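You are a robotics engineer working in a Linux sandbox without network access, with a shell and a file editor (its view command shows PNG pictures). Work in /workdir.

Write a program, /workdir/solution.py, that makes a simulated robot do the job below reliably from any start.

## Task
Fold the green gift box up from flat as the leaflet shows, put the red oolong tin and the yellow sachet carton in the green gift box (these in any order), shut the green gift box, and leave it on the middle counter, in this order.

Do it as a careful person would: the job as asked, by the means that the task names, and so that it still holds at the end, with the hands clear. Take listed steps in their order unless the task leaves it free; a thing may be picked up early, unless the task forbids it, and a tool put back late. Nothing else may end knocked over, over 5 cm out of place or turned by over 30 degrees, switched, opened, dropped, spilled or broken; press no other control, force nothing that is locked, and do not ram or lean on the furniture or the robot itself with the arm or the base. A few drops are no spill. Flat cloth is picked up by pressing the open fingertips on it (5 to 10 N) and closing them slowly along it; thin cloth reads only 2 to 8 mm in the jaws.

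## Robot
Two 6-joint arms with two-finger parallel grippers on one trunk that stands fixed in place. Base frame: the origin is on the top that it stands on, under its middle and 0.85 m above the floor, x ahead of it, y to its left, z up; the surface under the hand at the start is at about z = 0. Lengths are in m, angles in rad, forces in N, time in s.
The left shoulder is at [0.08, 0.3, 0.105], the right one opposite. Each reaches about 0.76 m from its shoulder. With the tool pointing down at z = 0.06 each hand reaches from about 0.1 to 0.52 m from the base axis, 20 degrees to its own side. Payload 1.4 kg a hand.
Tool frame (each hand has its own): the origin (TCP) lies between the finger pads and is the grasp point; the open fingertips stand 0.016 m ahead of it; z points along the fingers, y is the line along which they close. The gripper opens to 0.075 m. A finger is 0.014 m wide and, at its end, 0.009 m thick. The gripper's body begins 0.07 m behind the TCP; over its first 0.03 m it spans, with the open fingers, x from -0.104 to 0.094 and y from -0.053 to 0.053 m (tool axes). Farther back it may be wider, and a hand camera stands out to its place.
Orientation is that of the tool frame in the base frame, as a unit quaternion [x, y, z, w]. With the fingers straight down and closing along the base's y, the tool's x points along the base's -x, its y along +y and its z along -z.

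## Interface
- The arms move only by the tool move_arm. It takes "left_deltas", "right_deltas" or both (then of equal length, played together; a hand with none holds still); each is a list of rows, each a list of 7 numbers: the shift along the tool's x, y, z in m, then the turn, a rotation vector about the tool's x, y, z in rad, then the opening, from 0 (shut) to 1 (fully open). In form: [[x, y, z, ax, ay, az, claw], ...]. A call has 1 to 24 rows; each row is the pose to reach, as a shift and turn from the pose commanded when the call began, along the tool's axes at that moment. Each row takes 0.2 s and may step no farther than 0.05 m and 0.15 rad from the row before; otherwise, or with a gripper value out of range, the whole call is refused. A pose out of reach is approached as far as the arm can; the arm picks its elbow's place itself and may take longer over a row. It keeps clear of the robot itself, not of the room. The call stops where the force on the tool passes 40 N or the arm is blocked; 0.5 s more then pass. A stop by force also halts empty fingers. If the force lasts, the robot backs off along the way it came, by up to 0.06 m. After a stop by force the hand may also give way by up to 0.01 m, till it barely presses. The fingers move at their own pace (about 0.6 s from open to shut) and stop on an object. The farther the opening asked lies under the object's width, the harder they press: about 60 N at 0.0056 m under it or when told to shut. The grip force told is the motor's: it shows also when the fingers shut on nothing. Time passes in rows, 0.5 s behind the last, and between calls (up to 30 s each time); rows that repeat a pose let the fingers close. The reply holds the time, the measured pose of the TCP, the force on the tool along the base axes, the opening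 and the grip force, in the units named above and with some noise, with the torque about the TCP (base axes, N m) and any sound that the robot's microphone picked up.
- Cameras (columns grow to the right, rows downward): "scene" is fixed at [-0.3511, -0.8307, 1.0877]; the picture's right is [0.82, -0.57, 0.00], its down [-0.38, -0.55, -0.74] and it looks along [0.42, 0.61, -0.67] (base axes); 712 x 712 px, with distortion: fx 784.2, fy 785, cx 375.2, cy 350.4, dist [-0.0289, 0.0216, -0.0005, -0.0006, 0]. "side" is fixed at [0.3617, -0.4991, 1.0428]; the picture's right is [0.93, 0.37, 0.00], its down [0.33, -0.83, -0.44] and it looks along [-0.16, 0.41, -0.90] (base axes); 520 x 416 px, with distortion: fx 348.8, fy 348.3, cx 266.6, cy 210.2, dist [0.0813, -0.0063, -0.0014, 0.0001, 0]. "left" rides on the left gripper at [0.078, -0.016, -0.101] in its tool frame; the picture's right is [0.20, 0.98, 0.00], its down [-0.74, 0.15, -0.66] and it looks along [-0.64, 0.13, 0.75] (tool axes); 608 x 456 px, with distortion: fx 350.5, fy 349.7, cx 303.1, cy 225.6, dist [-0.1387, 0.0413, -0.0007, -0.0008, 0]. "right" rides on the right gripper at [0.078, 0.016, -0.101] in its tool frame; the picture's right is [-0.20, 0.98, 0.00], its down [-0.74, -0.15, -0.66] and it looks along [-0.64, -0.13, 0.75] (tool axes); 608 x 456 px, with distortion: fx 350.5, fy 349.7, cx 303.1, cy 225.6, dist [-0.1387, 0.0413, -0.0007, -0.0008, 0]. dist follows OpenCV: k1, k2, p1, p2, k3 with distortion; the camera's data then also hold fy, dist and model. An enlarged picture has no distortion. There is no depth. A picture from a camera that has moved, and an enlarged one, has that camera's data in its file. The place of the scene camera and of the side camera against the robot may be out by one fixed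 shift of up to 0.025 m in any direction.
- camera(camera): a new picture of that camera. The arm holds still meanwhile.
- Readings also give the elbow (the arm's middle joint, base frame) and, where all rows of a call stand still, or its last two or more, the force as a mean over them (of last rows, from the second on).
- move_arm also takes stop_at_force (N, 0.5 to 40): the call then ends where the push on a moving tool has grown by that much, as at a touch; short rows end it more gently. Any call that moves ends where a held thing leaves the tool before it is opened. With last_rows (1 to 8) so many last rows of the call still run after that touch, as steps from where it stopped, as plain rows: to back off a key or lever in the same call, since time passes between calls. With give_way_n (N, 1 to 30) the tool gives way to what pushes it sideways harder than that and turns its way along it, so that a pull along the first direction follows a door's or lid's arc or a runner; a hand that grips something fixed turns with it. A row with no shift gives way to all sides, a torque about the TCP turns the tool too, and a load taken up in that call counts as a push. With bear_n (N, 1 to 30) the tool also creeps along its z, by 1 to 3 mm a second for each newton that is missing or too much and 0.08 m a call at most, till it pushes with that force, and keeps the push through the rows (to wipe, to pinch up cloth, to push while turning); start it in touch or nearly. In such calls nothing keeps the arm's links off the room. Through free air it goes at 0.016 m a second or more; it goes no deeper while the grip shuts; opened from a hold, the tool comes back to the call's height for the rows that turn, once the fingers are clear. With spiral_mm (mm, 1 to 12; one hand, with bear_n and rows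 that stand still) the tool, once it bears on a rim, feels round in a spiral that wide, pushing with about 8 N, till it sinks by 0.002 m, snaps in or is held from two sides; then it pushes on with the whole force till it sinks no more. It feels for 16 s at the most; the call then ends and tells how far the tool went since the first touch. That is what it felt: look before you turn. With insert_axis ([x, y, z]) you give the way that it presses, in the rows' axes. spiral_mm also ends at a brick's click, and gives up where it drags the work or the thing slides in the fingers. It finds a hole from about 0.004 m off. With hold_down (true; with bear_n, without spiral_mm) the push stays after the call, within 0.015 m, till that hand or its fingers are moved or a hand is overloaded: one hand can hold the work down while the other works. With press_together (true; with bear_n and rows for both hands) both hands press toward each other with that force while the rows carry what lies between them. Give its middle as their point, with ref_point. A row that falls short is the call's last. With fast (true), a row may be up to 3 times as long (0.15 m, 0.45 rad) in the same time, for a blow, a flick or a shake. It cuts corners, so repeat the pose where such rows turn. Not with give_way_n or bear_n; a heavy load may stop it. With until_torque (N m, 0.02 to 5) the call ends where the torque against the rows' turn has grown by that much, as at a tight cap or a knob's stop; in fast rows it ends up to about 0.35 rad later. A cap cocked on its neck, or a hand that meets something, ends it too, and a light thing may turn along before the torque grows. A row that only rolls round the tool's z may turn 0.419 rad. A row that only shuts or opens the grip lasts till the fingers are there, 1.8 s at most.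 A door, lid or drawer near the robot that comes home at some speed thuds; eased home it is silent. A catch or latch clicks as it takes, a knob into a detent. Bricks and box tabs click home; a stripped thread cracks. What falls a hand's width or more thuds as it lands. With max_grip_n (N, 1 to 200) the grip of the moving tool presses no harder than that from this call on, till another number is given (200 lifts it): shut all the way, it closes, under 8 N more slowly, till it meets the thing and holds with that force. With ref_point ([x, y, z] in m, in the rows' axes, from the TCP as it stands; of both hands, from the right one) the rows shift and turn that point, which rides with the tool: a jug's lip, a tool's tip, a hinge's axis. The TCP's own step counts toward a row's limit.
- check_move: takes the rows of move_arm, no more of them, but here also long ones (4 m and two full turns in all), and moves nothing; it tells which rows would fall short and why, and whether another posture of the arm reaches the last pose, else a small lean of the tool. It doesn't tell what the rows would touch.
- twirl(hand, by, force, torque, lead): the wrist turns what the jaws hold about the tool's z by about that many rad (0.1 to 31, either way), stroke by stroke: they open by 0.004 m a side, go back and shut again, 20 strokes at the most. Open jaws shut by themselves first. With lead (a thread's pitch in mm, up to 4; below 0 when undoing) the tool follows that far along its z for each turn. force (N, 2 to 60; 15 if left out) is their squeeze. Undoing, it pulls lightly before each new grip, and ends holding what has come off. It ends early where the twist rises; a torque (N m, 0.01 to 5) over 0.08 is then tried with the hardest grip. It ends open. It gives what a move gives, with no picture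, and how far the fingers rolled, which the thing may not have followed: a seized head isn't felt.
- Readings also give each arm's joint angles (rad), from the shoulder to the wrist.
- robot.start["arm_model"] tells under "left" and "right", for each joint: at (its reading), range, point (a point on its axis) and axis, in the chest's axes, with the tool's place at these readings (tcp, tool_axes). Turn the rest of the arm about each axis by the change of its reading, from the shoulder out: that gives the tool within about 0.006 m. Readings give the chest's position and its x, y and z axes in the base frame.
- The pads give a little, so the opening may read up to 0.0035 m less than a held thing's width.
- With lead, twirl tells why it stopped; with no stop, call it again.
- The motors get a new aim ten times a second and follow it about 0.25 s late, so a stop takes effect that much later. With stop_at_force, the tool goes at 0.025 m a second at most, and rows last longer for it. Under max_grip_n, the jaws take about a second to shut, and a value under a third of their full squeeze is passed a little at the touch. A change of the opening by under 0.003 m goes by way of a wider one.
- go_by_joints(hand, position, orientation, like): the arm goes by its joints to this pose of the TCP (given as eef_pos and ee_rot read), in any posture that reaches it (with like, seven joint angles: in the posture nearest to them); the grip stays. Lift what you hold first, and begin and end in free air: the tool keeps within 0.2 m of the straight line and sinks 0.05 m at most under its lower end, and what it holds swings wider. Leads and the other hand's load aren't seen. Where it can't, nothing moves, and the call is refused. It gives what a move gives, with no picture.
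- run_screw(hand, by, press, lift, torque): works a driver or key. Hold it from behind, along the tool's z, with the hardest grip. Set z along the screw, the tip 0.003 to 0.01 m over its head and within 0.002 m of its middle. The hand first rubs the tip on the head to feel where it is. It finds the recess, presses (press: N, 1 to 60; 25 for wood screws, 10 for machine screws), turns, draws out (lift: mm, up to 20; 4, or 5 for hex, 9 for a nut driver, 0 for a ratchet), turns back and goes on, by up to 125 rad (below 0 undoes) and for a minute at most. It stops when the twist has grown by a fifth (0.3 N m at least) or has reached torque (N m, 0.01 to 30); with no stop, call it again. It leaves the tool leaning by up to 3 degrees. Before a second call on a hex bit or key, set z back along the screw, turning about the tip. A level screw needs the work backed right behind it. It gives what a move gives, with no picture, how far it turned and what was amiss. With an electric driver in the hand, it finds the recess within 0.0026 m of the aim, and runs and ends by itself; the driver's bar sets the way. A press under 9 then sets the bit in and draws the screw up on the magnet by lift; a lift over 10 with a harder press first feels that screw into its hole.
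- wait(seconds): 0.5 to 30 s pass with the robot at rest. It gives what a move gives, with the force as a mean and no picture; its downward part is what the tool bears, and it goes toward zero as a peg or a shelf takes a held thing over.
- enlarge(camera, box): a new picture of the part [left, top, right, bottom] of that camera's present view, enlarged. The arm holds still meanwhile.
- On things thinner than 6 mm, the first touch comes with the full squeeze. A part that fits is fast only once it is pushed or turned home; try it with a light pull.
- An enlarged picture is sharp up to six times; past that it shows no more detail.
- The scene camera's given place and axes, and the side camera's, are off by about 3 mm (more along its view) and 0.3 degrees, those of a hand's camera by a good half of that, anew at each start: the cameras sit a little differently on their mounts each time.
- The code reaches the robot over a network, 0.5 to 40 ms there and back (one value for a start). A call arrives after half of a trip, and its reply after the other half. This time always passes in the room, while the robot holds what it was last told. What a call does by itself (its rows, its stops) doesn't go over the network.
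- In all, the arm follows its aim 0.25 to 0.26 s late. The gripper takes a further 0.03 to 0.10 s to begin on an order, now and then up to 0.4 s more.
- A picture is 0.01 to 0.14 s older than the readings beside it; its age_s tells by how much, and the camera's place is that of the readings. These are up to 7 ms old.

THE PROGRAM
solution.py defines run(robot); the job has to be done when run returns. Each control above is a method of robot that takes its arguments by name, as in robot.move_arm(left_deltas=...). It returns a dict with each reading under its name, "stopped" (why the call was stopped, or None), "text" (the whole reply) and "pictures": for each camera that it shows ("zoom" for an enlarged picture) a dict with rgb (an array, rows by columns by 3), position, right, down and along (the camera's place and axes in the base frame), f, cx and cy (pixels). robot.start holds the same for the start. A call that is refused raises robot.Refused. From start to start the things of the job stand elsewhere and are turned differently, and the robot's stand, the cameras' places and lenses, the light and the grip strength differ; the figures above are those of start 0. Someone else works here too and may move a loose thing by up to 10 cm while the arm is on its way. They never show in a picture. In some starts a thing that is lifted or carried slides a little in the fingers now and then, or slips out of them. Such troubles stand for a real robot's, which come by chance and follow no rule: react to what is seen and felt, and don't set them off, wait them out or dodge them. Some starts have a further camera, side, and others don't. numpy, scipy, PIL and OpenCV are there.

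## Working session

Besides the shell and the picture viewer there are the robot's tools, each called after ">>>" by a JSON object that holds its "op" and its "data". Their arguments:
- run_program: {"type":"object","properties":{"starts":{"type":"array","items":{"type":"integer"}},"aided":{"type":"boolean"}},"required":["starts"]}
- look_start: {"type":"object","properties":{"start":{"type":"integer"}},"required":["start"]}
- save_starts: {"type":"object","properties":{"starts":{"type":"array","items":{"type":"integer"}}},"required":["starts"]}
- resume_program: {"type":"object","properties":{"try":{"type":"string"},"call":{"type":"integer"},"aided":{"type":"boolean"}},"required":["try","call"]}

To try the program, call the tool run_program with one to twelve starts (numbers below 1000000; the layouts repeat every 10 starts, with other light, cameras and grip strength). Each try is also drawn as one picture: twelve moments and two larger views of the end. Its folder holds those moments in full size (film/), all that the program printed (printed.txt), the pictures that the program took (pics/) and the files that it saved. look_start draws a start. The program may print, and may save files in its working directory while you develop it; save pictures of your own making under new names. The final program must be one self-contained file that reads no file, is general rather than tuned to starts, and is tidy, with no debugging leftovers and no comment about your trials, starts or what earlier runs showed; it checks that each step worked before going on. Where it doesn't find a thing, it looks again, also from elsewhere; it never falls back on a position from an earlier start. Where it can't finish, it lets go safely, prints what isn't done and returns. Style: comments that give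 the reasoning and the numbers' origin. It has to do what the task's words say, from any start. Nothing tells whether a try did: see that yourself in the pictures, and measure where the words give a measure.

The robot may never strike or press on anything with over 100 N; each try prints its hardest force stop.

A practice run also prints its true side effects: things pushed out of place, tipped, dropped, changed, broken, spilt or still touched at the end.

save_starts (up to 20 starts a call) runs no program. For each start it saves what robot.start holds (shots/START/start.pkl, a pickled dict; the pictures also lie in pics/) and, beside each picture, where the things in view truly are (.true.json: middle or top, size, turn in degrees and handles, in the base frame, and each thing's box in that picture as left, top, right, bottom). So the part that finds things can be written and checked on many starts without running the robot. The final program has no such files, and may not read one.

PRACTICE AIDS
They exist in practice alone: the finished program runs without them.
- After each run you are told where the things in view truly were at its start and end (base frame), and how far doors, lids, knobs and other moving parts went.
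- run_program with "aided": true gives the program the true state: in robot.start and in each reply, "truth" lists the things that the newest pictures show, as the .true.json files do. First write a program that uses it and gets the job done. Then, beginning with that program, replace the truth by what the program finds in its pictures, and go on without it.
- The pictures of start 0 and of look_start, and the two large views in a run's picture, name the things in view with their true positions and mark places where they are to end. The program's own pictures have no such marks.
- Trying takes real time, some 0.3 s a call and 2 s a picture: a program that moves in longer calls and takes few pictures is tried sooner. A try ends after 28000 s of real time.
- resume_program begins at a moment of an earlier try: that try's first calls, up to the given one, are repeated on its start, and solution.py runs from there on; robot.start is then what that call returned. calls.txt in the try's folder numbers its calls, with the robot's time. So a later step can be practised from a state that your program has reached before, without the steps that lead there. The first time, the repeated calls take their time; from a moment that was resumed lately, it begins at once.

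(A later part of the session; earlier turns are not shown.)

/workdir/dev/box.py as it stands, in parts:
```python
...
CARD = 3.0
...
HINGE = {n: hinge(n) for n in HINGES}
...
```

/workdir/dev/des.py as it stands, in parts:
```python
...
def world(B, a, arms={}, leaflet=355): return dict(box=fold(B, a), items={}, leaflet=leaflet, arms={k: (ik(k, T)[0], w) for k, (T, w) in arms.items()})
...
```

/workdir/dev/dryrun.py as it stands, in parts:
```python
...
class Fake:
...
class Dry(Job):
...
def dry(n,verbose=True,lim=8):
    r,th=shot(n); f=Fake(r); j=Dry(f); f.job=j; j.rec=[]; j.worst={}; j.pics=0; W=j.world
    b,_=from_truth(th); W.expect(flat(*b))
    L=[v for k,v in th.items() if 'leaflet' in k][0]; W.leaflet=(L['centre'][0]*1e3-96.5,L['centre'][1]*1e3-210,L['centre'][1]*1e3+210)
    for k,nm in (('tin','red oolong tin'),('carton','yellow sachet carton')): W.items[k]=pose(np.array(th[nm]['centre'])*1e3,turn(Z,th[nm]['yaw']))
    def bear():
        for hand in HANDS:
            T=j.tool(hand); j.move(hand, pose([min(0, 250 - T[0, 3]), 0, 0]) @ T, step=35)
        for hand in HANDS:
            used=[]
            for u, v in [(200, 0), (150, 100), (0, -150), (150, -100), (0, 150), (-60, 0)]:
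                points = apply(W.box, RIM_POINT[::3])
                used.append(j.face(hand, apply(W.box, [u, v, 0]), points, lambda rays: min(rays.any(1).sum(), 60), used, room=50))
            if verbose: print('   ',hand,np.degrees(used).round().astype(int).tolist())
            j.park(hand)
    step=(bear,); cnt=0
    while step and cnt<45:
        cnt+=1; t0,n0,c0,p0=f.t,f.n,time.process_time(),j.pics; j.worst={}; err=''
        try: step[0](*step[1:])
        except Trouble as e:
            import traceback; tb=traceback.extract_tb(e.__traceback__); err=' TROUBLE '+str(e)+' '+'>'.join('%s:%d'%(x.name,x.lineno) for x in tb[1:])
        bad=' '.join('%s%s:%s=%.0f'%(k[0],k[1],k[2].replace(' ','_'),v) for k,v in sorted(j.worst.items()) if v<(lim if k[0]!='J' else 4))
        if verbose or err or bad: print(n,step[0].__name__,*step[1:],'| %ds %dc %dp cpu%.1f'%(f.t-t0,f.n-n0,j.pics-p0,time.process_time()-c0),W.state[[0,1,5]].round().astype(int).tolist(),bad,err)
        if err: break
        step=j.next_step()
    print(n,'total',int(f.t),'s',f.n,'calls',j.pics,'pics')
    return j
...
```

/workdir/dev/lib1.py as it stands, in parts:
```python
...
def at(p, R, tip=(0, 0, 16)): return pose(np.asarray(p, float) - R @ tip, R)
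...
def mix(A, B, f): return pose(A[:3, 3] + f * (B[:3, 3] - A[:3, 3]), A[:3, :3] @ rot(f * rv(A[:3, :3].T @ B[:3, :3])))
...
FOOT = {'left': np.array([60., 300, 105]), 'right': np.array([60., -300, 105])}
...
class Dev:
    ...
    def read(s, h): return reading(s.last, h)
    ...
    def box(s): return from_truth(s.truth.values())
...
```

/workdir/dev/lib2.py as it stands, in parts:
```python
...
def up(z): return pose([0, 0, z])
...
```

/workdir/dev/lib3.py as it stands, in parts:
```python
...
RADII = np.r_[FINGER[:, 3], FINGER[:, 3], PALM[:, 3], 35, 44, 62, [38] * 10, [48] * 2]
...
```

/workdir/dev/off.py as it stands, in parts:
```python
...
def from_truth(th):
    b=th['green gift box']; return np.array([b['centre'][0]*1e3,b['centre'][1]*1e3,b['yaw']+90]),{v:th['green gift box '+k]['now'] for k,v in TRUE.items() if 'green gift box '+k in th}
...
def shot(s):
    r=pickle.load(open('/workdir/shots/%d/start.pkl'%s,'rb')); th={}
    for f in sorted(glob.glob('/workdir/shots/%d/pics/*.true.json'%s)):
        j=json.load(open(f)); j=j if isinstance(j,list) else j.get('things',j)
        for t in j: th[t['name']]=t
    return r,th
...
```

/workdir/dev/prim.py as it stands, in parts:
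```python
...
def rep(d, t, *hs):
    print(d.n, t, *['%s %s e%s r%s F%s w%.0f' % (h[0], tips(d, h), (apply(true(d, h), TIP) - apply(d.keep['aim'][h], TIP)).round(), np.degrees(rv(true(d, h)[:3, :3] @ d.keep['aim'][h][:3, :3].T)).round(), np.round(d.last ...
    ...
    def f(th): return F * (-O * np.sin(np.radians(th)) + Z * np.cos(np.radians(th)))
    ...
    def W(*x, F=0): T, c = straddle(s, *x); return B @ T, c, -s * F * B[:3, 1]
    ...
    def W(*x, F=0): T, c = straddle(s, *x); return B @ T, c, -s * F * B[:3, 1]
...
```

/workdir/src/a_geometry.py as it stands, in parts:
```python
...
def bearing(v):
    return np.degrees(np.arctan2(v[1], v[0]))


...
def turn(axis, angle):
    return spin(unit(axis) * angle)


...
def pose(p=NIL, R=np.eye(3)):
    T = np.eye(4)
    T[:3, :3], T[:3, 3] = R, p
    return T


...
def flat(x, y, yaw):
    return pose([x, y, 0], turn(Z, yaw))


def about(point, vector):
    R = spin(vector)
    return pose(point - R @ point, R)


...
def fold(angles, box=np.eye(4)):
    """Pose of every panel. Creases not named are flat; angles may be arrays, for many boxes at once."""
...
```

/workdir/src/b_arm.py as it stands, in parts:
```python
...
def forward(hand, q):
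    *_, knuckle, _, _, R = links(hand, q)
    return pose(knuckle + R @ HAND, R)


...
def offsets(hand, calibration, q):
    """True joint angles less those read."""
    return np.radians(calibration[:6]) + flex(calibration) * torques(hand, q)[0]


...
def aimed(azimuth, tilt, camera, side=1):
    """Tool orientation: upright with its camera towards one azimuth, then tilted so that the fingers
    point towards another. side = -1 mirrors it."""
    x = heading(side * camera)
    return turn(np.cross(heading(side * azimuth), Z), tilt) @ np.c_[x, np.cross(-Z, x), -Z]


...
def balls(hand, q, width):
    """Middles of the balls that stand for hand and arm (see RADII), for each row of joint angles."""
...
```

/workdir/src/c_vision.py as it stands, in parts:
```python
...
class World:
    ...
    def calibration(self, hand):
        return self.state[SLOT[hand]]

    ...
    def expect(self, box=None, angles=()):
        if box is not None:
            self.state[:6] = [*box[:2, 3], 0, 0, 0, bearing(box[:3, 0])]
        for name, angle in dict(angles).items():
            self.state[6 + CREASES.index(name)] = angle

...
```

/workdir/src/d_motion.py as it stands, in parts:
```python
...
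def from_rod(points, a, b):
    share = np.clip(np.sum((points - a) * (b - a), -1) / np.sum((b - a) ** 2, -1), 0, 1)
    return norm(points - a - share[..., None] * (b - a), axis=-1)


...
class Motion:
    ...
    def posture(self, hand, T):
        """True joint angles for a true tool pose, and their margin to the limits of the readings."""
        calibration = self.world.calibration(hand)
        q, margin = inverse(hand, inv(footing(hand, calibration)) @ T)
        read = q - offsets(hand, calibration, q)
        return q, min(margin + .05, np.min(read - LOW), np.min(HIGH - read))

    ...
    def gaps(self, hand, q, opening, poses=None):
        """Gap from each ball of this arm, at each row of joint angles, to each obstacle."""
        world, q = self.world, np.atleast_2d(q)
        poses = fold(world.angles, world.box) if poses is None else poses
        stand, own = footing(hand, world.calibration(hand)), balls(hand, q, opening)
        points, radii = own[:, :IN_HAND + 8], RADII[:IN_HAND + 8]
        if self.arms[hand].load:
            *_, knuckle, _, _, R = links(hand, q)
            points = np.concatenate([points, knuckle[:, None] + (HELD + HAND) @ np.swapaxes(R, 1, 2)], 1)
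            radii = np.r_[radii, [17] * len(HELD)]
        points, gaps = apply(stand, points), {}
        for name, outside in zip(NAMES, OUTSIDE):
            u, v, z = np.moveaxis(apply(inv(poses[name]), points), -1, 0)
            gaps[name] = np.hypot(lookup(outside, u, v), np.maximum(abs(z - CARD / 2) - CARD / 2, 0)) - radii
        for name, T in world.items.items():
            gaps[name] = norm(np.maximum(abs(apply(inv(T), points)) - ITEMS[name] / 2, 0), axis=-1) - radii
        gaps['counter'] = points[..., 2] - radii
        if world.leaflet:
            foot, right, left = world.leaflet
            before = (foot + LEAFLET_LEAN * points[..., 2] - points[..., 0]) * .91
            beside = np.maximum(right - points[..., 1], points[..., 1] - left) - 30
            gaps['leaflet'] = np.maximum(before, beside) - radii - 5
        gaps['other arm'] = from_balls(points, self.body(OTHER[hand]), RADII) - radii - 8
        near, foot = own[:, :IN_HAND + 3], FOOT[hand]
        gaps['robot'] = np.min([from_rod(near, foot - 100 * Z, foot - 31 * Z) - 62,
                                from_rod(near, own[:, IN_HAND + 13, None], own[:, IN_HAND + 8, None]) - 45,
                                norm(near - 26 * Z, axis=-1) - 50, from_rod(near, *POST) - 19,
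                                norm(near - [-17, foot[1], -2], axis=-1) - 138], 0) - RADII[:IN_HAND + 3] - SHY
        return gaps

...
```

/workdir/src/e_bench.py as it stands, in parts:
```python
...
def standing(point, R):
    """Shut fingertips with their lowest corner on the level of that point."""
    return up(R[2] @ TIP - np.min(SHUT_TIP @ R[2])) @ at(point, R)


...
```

```bash
cd /workdir; sed -i "s/L=\[v for k,v in th.items() if 'leaflet' in k\]\[0\];/L=([v for k,v in th.items() if 'leaflet' in k]+[dict(centre=[.5,.14])])[0];/" dev/dryrun.py; (python3 dev/dryrun.py 1 2 3 4 > /tmp/a.txt &  python3 dev/dryrun.py 6 7 8 > /tmp/b.txt; wait); cat /tmp/a.txt /tmp/b.txt | grep -E "set_aside|pull_back|lift_tuck|raise_lid|lift_front|TROUBLE|^8" | cut -c1-200; grep -n "def tool" -A4 dev/*.py | head -8; grep -n "def backfold" -A22 dev/prim.py | tail -24; cat dev/e15.py | head -40
```

```text
1 set_aside carton | 15s 10c 0p cpu0.7 [147, 45, -32] Wr:carton=-5 Wr:robot=5 
1 pull_back | 35s 11c 7p cpu2.9 [92, 115, -3] Tl:leaflet=4 Wl:leaflet=-4 
1 lift_tuck | 36s 16c 9p cpu2.3 [92, 115, -3] Tr:other_arm=-9 Wr:other_arm=-9 
1 raise_lid | 50s 20c 9p cpu3.1 [213, 40, -28] Tr:other_arm=3 Wl:other_arm=-2 Wr:other_arm=-3 
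2 set_aside carton | 18s 10c 0p cpu0.8 [115, 104, 1] Wr:carton=-5 Wr:robot=5 
2 pull_back | 23s 9c 7p cpu1.0 [91, 102, 0] Tr:other_arm=7 Wr:other_arm=7 
2 lift_tuck | 36s 16c 9p cpu1.3 [91, 102, 0] Tr:other_arm=-1 Wr:other_arm=-1 
2 raise_lid | 49s 20c 9p cpu1.3 [213, 40, -28] Wl:other_arm=-2 Wr:other_arm=3 
3 set_aside carton | 16s 10c 0p cpu0.3 [133, 41, 6] Wr:carton=-5 Wr:robot=5 
3 pull_back | 25s 9c 7p cpu0.8 [88, 43, 12] Tr:other_arm=4 Wr:other_arm=4 
3 raise_lid | 50s 20c 9p cpu1.0 [213, 40, -28] Wl:other_arm=-2 Wr:other_arm=3 
4 set_aside carton | 20s 10c 0p cpu0.4 [108, 108, -2] Wr:carton=-5 Wr:robot=5 
4 lift_tuck | 37s 17c 9p cpu1.5 [108, 108, -2] Tr:other_arm=-6 Wl:leaflet=5 Wr:other_arm=-6 
4 raise_lid | 48s 20c 9p cpu1.3 [213, 40, -28] Wl:other_arm=-2 Wr:other_arm=-1 
6 set_aside carton | 22s 10c 0p cpu1.7 [122, 132, 13] Tr:leaflet=-6 Wr:carton=-5 Wr:leaflet=-28 Wr:robot=5 
6 lift_tuck | 36s 16c 9p cpu2.3 [92, 109, -2] Tr:other_arm=-5 Wr:other_arm=-5 
6 raise_lid | 49s 20c 9p cpu2.7 [213, 40, -28] Wl:other_arm=-2 Wr:other_arm=1 
7 set_aside carton | 18s 10c 0p cpu0.7 [96, 127, 2] Wr:carton=-5 Wr:robot=5 
7 lift_tuck | 36s 16c 9p cpu1.2 [92, 120, -4] Tr:other_arm=-11 Wr:other_arm=-11 
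7 raise_lid | 49s 20c 9p cpu1.8 [213, 40, -28] Tr:other_arm=-4 Wl:other_arm=-2 Wr:other_arm=-6 
8 set_aside carton | 23s 10c 0p cpu0.6 [64, 150, 10] Wr:carton=-5 Wr:robot=5 
8 pull_back | 24s 9c 7p cpu0.9 [41, 128, -6] Tl:robot=-10 Tr:other_arm=4 Wl:robot=-21 
8 lift_tuck | 39s 16c 9p cpu1.2 [41, 128, -6] Tr:other_arm=-17 Wr:other_arm=-17 
8 raise_lid | 57s 21c 9p cpu2.3 [180, 40, -28] Tr:other_arm=1 Wl:other_arm=-3 Wr:other_arm=-11 
8 fold_back | 64s 19c 11p cpu2.2 [220, 15, 0] Jr:j3=-1 Jr:margin=-1 Tr:box=-5 Tr:robot=-31 Wr:robot=-41 Wr:tuck=-8 Wr:wingR=-0 
8 break_top 1 | 48s 22c 14p cpu2.2 [220, -35, 0] Wr:front=7 Wr:lid=7 Wr:robot=4 
8 fold_ear 1 back | 36s 14c 11p cpu1.2 [220, -35, 0] Tr:box=6 Tr:robot=7 Wl:innerL=-0 Wl:wingL=6 Wr:front=7 Wr:lid=7 Wr:robot=4 
8 raise_side 1 | 27s 11c 6p cpu0.7 [220, -35, 0] Tl:box=-4 Wl:tuck=7 Wl:wingL=-5 
8 roll_side 1 | 31s 12c 6p cpu0.8 [220, -35, 0] Wl:innerL=-11 Wl:other_arm=5 Wl:tuck=-5 
8 break_top -1 | 53s 24c 14p cpu2.4 [220, 35, 0] Tl:box=4 Wl:front=7 Wl:lid=7 Wl:robot=4 
8 fold_ear -1 back | 34s 13c 11p cpu1.5 [220, 35, 0] Tl:box=0 Tl:robot=8 Wl:front=7 Wl:lid=7 Wl:robot=4 Wr:innerR=-0 Wr:wingR=6 
8 raise_side -1 | 26s 11c 6p cpu0.7 [220, 35, 0] Tr:box=-4 Wr:tuck=7 Wr:wingR=-5 
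8 roll_side -1 | 33s 13c 6p cpu1.1 [220, 35, 0] Wr:innerR=-11 Wr:tuck=-5 
8 pack carton | 43s 15c 5p cpu1.3 [220, 35, 0] Wr:carton=-5 
8 pack tin | 37s 14c 5p cpu1.2 [220, 35, 0] Wl:tin=-5 
8 fold_wing 1 | 45s 17c 11p cpu1.3 [220, -20, 0] Wl:wingL=-4 
8 fold_wing -1 | 47s 18c 11p cpu1.2 [220, 20, 0] Wr:wingR=-4 
8 shut_lid | 36s 13c 10p cpu1.3 [230, -28, -20] Tr:box=8 Wl:tuck=-11 Wl:wingL=-7 Wr:tuck=-0 
8 total 884 s 331 calls 185 pics
dev/lib0.py:82:def tool(z, x):
dev/lib0.py-83-    z = unit(z); x = unit(x - z * (np.dot(x, z))); return np.c_[x, np.cross(z, x), z]
dev/lib0.py-84-def lean(d, t):
dev/lib0.py-85-    return unit(d) * np.sin(np.radians(t)) - Z * np.cos(np.radians(t))
dev/lib0.py-86-def touch(d, h, tag='', deep=.003, step=.003):
--
dev/lib1.py:8:def tool(z, x):
dev/lib1.py-9-    z = unit(z); x = unit(x - z * np.dot(x, z)); return np.c_[x, np.cross(z, x), z]
342:def backfold(d, to, top=156):
343-    h = 'right'; B, a = d.box(); G = earpinch('bearR', 42)
344-    def P(th, B=B): return fold(B, dict(back=th))['back'] @ G
345-    t0 = a['back']; travel(d, h, P(t0) @ pose([0, 0, -45]), .4); move(d, step=10, right=[P(t0)]); move(d, hold=4, right=[(P(t0), 0)])
346-    move(d, step=10, hold=1, right=[(P(t, mix(B, to, np.clip((t - t0) / 45, 0, 1))), None, -3 * Z) for t in np.linspace(t0, 137, 9)[1:]]); watch(d, (0, 0, 50), 380); rep(d, 'pinchfold', h)
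347-    B, a = d.box(); R = ori(270, 15, 200)
348-    def L(th): return B @ against({**a, 'back': th}, 'back', (51.4 + 50, 45), R)
349-    print(tell('left', L(a['back']), 0, scene(d), ('back',), 25)[1])
350-    reach(d, 'left', L(a['back'] - 4), [8, 0, 20], 0); move(d, step=3, left=[(L(a['back']), None, -3 * Z)]); rep(d, 'on', 'left')
351-    A = d.keep['aim'][h]; again(d, step=12, right=[(A, .2, NIL), (A, .2), A @ pose([0, 0, -45])]); rep(d, 'off', h)
352-    for th in (145, 151, top): move(d, step=3, hold=1, left=[(L(th), None, -6 * Z)]); d.look('left'); rep(d, th, 'left')
353-    d.call('wait', seconds=6); rep(d, 'held', 'left')
354-    move(d, step=10, left=[(L(140), None, NIL), L(125), pose([5, 5, 0]) @ L(110), pose([15, 30, 0]) @ L(100), pose([20, 90, 15]) @ L(100)]); d.call('wait', seconds=2); watch(d, (0, 0, 50), 380)
355-def wallhold(d, h, to=None, force=10, t=38):
356-    s = 1 if h == 'left' else -1; B, a = d.box(); G = B @ wallgrip(s, a, 48, t, a['front'])
357-    travel(d, h, G @ pose([0, 0, -35]), .35); move(d, step=12, **{h: [G]}); move(d, hold=4, **{h: [(G, 0)]})
358-    G = (B if to is None else to) @ wallgrip(s, a, 48, t, 89); again(d, step=12, rad=.04, hold=1, **{h: [(G, None, -2 * Z), (G, None, -force * Z)]}); d.look(h); rep(d, 'wall', h); watch(d, (0, 0, 50), 380)
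359-def ear(d, n, top=135, wait=5):
360-    s = 1 if n[-1] == 'L' else -1; h = SIDES[s < 0]; B, a = d.box(); K = np.array(EARS[n[0]])
361-    def P(th): return B @ against({**a, n: th, 'back': 87, 'front': 88}, n, earpoint(n), mirror(s, *[np.interp(th, [0, 45, 90, 120, 150], k) for k in K.T]))
362-    def F(th): return 1.5 * fold(B, {**a, n: th})[n][:3, 2]
363-    reach(d, h, pose(-6 * F(a[n]) + 3 * Z) @ P(a[n]), [0, 10 * s, 18], 0)
364-    for x, y in ((a[n], 60), (60, top)):
FROM = ('033_start9', 46)
def job(d):
    h = 'left'; B = d.box()[0]; c = HINGE['back'][0]; G = inv(B) @ d.keep['aim'][h]; k = HINGE['tuck'][0]
    def P(th, ex=2):
        return B @ about(c, -Y, th) @ pose([ex * min(1, th / 20), 0, 0]) @ about(k, -Y, -np.interp(th, [0, 30, 100], [0, 20, 65])) @ turn4(th) @ G
    def turn4(th): return about(k + 15 * Z, X, -np.interp(th, [30, 70], [0, 15]))
    hold(d, 'right', apply(B, [25, -170, 3]), B[:3, :3] @ ori(90, 15, 215))
    t0 = 0
    for th in (20, 45, 65, 85):
        move(d, step=10, left=[P(t) for t in np.linspace(t0, th, 5)[1:]]); watch(d, (100, 0, 80), 420); rep(d, th, h); t0 = th
    d.call('wait', seconds=6)
    move(d, step=10, left=[P(t, 0) for t in np.linspace(t0, 48, 5)[1:]]); watch(d, (100, 0, 80), 420); rep(d, 'back', h)
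    leave(d, 'right', (0, -10, 30)); A = d.keep['aim'][h]; to = flat_pose(225, 30, 0)
    move(d, step=12, left=[to @ inv(B) @ A]); watch(d, (100, 0, 80), 420); rep(d, 'drag', h)
    A = d.keep['aim'][h]; move(d, left=[(A, .4), (A, .4), A @ pose([0, 0, -55])]); watch(d, (100, 0, 80), 420)
```

```bash
cd /workdir; grep -n "backfold" dev/e3*.py | cut -c1-200; cat > /tmp/q.py <<'E'
import sys; sys.argv=['x']
exec(open('/workdir/dev/dryrun.py').read().split("if __name__")[0])
def setup(n):
    r,th=shot(n); f=Fake(r); j=Dry(f); f.job=j; j.rec=[]; j.worst={}; j.pics=0; W=j.world
    b,_=from_truth(th); W.expect(flat(*b))
    L=([v for k,v in th.items() if 'leaflet' in k]+[dict(centre=[.5,.14])])[0]; W.leaflet=(L['centre'][0]*1e3-96.5,L['centre'][1]*1e3-210,L['centre'][1]*1e3+210)
    for k,nm in (('tin','red oolong tin'),('carton','yellow sachet carton')): W.items[k]=pose(np.array(th[nm]['centre'])*1e3,turn(Z,th[nm]['yaw']))
    return j
def rob(j,hand,T,op):
    q,m=j.posture(hand,T); own=balls(hand,q,op); near, foot = own[:, :IN_HAND + 3], FOOT[hand]
    parts=np.array([from_rod(near, foot - 100 * Z, foot - 31 * Z) - 62,from_rod(near, own[:, IN_HAND + 13, None], own[:, IN_HAND + 8, None]) - 45,norm(near - 26 * Z, axis=-1) - 50, from_rod(near, *POST) - 19,norm(near - [-17, foot[1], -2], axis=-1) - 138])[:,0]- RADII[:IN_HAND + 3] - SHY
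    i,b=np.unravel_index(parts.argmin(),parts.shape); return '%s/%d=%.0f'%(['col','upper','postfoot','post','housing'][i],b-IN_FINGERS,parts.min())
E
cat > /tmp/q1.py <<'E'
exec(open('/tmp/q.py').read())
for n in range(10):
    j=setup(n)
    for name in ('carton','tin'):
        T=j.world.items[name]; hand='left' if T[1,3]>0 else 'right'; out=[]
        for tilt in (-12,0,12,24):
            for cam in bearing(T[:3,0])+np.array([0,180]):
                G=at([*T[:2,3],7],aimed(cam+180,tilt,cam)); q,m=j.posture(hand,G); g=j.gaps(hand,q,75)
                if m>0: out.append('t%d c%d: m%.0f l%.0f %s'%(tilt,cam%360,np.degrees(m),min(99,g['leaflet'].min()),rob(j,hand,G,75)))
        if name=='carton' and n in(6,9,0) or name=='tin' and n in(9,8): print(n,name,T[:2,3].round(),j.world.leaflet,out)
E
python3 /tmp/q1.py
```

```text
dev/e32.py:3:    park(d, 'left'); backfold(d, flat_pose(255, 15, 0))
0 carton [279. -76.] (404.5, -26.0, 394.0) ['t-12 c272: m22 l71 upper/22=121', 't0 c272: m33 l71 upper/22=133', 't12 c272: m43 l71 upper/22=137', 't24 c272: m52 l70 upper/27=133']
6 carton [387. -88.] (403.5, -70.0, 350.0) ['t-12 c106: m23 l-28 upper/27=153', 't-12 c286: m20 l-27 upper/27=153', 't0 c106: m17 l-28 upper/27=153', 't0 c286: m27 l-28 upper/27=153', 't12 c106: m12 l-27 upper/27=153', 't12 c286: m32 l-28 upper/27=153', 't24 c106: m5 l-27 upper/27=153', 't24 c286: m35 l-29 upper/27=153']
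8 tin [260. 398.] (354.5, -91.0, 329.0) ['t-12 c199: m26 l5 upper/22=44', 't0 c199: m36 l19 upper/22=31', 't12 c199: m40 l38 upper/22=10', 't24 c199: m30 l59 upper/22=-10']
9 carton [ 372. -156.] (407.5, -93.0, 327.0) ['t-12 c203: m12 l-69 upper/22=85', 't0 c203: m29 l-28 upper/22=109', 't12 c203: m45 l-1 upper/22=115', 't24 c203: m54 l24 upper/22=108']
9 tin [289. 321.] (407.5, -93.0, 327.0) ['t-12 c114: m32 l41 upper/22=106', 't-12 c294: m30 l67 col/-23=88', 't0 c114: m37 l52 col/-1=105', 't0 c294: m20 l67 col/-24=88', 't12 c114: m39 l64 col/-1=100', 't12 c294: m10 l66 upper/-24=87', 't24 c114: m39 l68 col/-1=95']
```

```bash
cd /workdir; cat >> /tmp/q.py <<'E'
def put(j,h,T,op=0):
    q,m=j.posture(h,T); r=q-offsets(h,j.world.calibration(h),q); R=forward(h,r); j.robot.T[h]=R; j.robot.r[h+'_gripper_width']=op/1e3; j.reply=j.robot.rep(); a=j.arms[h]; a.sent=R; a.meant=T; a.opening=op
def score(j,h,T,op=0,skip=()):
    q,m=j.posture(h,T); g=j.gaps(h,q,op)
    v={k:(x[:,IN_FINGERS:].min() if k in NAMES or k=='counter' else x.min()) for k,x in g.items() if k not in skip}
    k=min(v,key=v.get); return v[k],k,np.degrees(m)
E
cat > /tmp/q2.py <<'E'
exec(open('/tmp/q.py').read())
j=setup(0); j.world.items={}
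boxes=[(97,134,-6,404),(92,115,-3,404),(90,47,11,404),(41,128,-6,355),(92,120,-4,404),(108,108,-2,404)]
res=[]
opts=list(itertools.product((0,-35),(20,45,70,95),(20,28,35),(200,225,250,270,290)))
tab=np.zeros((len(opts),len(boxes)))+99
for bi,b in enumerate(boxes):
    j.world.expect(flat(*b[:3])); j.world.leaflet=(b[3],-80,340); B=j.box()
    for p in ((274,0,0),(240,0,42),(212,0,42)):
        put(j,'left',B@at(p,aimed(180,-3,90)))
        for oi,(v,az,t,c) in enumerate(opts):
            s,k,m=score(j,'right',B@standing([160,v,3],aimed(az,t,c)))
            tab[oi,bi]=min(tab[oi,bi],s,2*m)
for oi in np.argsort(-tab.min(1))[:8]: print(opts[oi],tab[oi].round())
print('old',tab[opts.index((0,20,35,270))])
print('raise_lid holder')
opts=list(itertools.product((-170,-185),(60,90,120),(10,20,30),(180,215,250)))
tab=np.zeros((len(opts),2))+99
for bi,b in enumerate([(125,90,0,404),(85,90,0,355)]):
    j.world.expect(flat(*b[:3])); j.world.leaflet=(b[3],-80,340); B=j.box()
    back, tuck = HINGE['back'][0], HINGE['tuck'][0]; grip=at(HINGE['tuck'][0] + [0, 3, 14], aimed(0, 0, 90))
    for angle in (0,30,50,70,85):
        T=(about(back, -angle * Y)@ about(tuck, np.interp(angle, [0, 30, 100], [0, 20, 65]) * Y)@ about(tuck + 15 * Z, -np.interp(angle, [30, 70], [0, 15]) * X) @ grip)
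        put(j,'left',B@T); print(angle,score(j,'left',B@T,0,('other arm',*NAMES)),end=' ')
        for oi,(v,az,t,c) in enumerate(opts):
            s,k,m=score(j,'right',B@standing([25,v,3],aimed(az,t,c)))
            tab[oi,bi]=min(tab[oi,bi],s,2*m)
    print()
for oi in np.argsort(-tab.min(1))[:6]: print(opts[oi],tab[oi].round())
print('fold_back')
put(j,'left',at([300,340,95],aimed(0,0,180)))
for x0,x1,foot in ((213,255,404),(180,220,355),(195,235,355)):
  for y0,y1,yaw1 in ((40,15,0),(70,50,0),(70,50,-15),(70,70,-28)):
    j.world.leaflet=(foot,-80,340); out=[]
    for be in (42,):
        b=np.radians(be); z=np.array([-np.sin(b),np.cos(b),0]); x=np.array([-np.cos(b),-np.sin(b),0]); G=at([HALF_DEPTH + 38, -98, CARD / 2], np.c_[x, np.cross(z, x), z])
        for a,off in ((38,45),(38,0),(60,0),(85,0),(110,0),(137,0),(137,45)):
            B=mix(flat(x0,y0,-28),flat(x1,y1,yaw1),min((a-38)/45,1)); T=B@fold({'back':a})['back']@G@up(-off)
            out.append('%s m%.0f'%(rob(j,'right',T,0),np.degrees(j.posture('right',T)[1])))
    print(x0,y0,x1,y1,yaw1,out)
E
python3 /tmp/q2.py 2>&1 | sed 's/np.float[0-9]*//g; s/\(\.[0-9]\)[0-9]*/\1/g'
```

```text
(-35, 20, 35, 290) [10. 10. 10. 10. 10. 10.]
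(-35, 20, 35, 270) [4. 4. 4. 4. 4. 4.]
(-35, 20, 28, 290) [2. 2. 2. 2. 2. 2.]
(-35, 45, 35, 290) [-0. -0. -0. -0. -0. -0.]
(0, 45, 35, 290) [-1. -1. -1. -1. -1. -1.]
(-35, 45, 28, 290) [-6. -6. -6. -6. -6. -6.]
(-35, 20, 28, 270) [-6. -6. -6. -6. -6. -6.]
(0, 45, 28, 290) [-7. -7. -7. -7. -7. -7.]
old [ -2.5   3.8   5.8 -13.8   1.9   5.8]
raise_lid holder
0 ((50.1), 'leaflet', (28.4)) 30 ((110.3), 'leaflet', (21.9)) 50 ((111.1), 'robot', (24.1)) 70 ((84.7), 'robot', (26.1)) 85 ((56.8), 'robot', (21.9)) 
0 ((45.0), 'leaflet', (30.8)) 30 ((102.1), 'leaflet', (22.0)) 50 ((87.2), 'robot', (22.3)) 70 ((60.7), 'robot', (22.2)) 85 ((37.6), 'robot', (16.2)) 
(-170, 120, 30, 180) [38. 38.]
(-185, 120, 20, 180) [43. 37.]
(-170, 60, 20, 180) [39. 36.]
(-185, 120, 30, 180) [38. 36.]
(-170, 90, 20, 180) [38. 36.]
(-185, 90, 20, 180) [41. 29.]
fold_back
213 40 255 15 0 ['col/22=29 m22', 'housing/22=38 m23', 'col/22=97 m34', 'upper/27=129 m42', 'upper/27=65 m26', 'upper/27=-26 m2', 'upper/27=-30 m2']
213 70 255 50 0 ['col/22=39 m22', 'housing/22=49 m25', 'col/22=110 m36', 'upper/27=132 m45', 'upper/27=74 m29', 'upper/27=-6 m7', 'upper/27=-20 m4']
213 70 255 50 -15 ['col/22=39 m22', 'housing/22=49 m25', 'housing/22=80 m38', 'upper/27=96 m36', 'upper/27=51 m22', 'upper/27=2 m9', 'upper/27=-5 m7']
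213 70 255 70 -28 ['col/22=39 m22', 'housing/22=49 m25', 'housing/22=60 m31', 'housing/22=66 m29', 'housing/22=53 m25', 'housing/22=40 m22', 'housing/22=9 m23']
180 40 220 15 0 ['col/22=-3 m22', 'housing/22=8 m24', 'col/22=66 m35', 'upper/27=112 m42', 'upper/27=46 m21', 'upper/27=-41 m-1', 'upper/27=-35 m0']
180 70 220 50 0 ['col/22=10 m23', 'housing/22=21 m23', 'housing/22=80 m37', 'upper/27=116 m44', 'upper/27=56 m24', 'upper/27=-20 m4', 'upper/27=-27 m2']
180 70 220 50 -15 ['col/22=10 m23', 'housing/22=21 m23', 'housing/22=50 m31', 'col/22=71 m30', 'upper/27=39 m19', 'upper/27=0 m9', 'housing/22=-2 m9']
180 70 220 70 -28 ['col/22=10 m23', 'housing/22=21 m23', 'housing/22=32 m24', 'housing/22=39 m25', 'housing/22=27 m23', 'post/26=5 m24', 'post/26=-19 m28']
195 40 235 15 0 ['col/22=12 m22', 'housing/22=21 m23', 'col/22=80 m34', 'upper/27=119 m43', 'upper/27=54 m23', 'upper/27=-35 m0', 'upper/27=-34 m1']
195 70 235 50 0 ['col/22=23 m22', 'housing/22=34 m26', 'housing/22=93 m36', 'upper/27=123 m45', 'upper/27=64 m26', 'upper/27=-15 m5', 'upper/27=-25 m3']
195 70 235 50 -15 ['col/22=23 m22', 'housing/22=34 m26', 'housing/22=63 m34', 'col/22=84 m33', 'upper/27=43 m20', 'upper/27=-0 m9', 'upper/27=-3 m8']
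195 70 235 70 -28 ['col/22=23 m22', 'housing/22=34 m26', 'housing/22=44 m27', 'housing/22=50 m26', 'housing/22=38 m24', 'post/26=23 m23', 'post/26=-4 m26']
```

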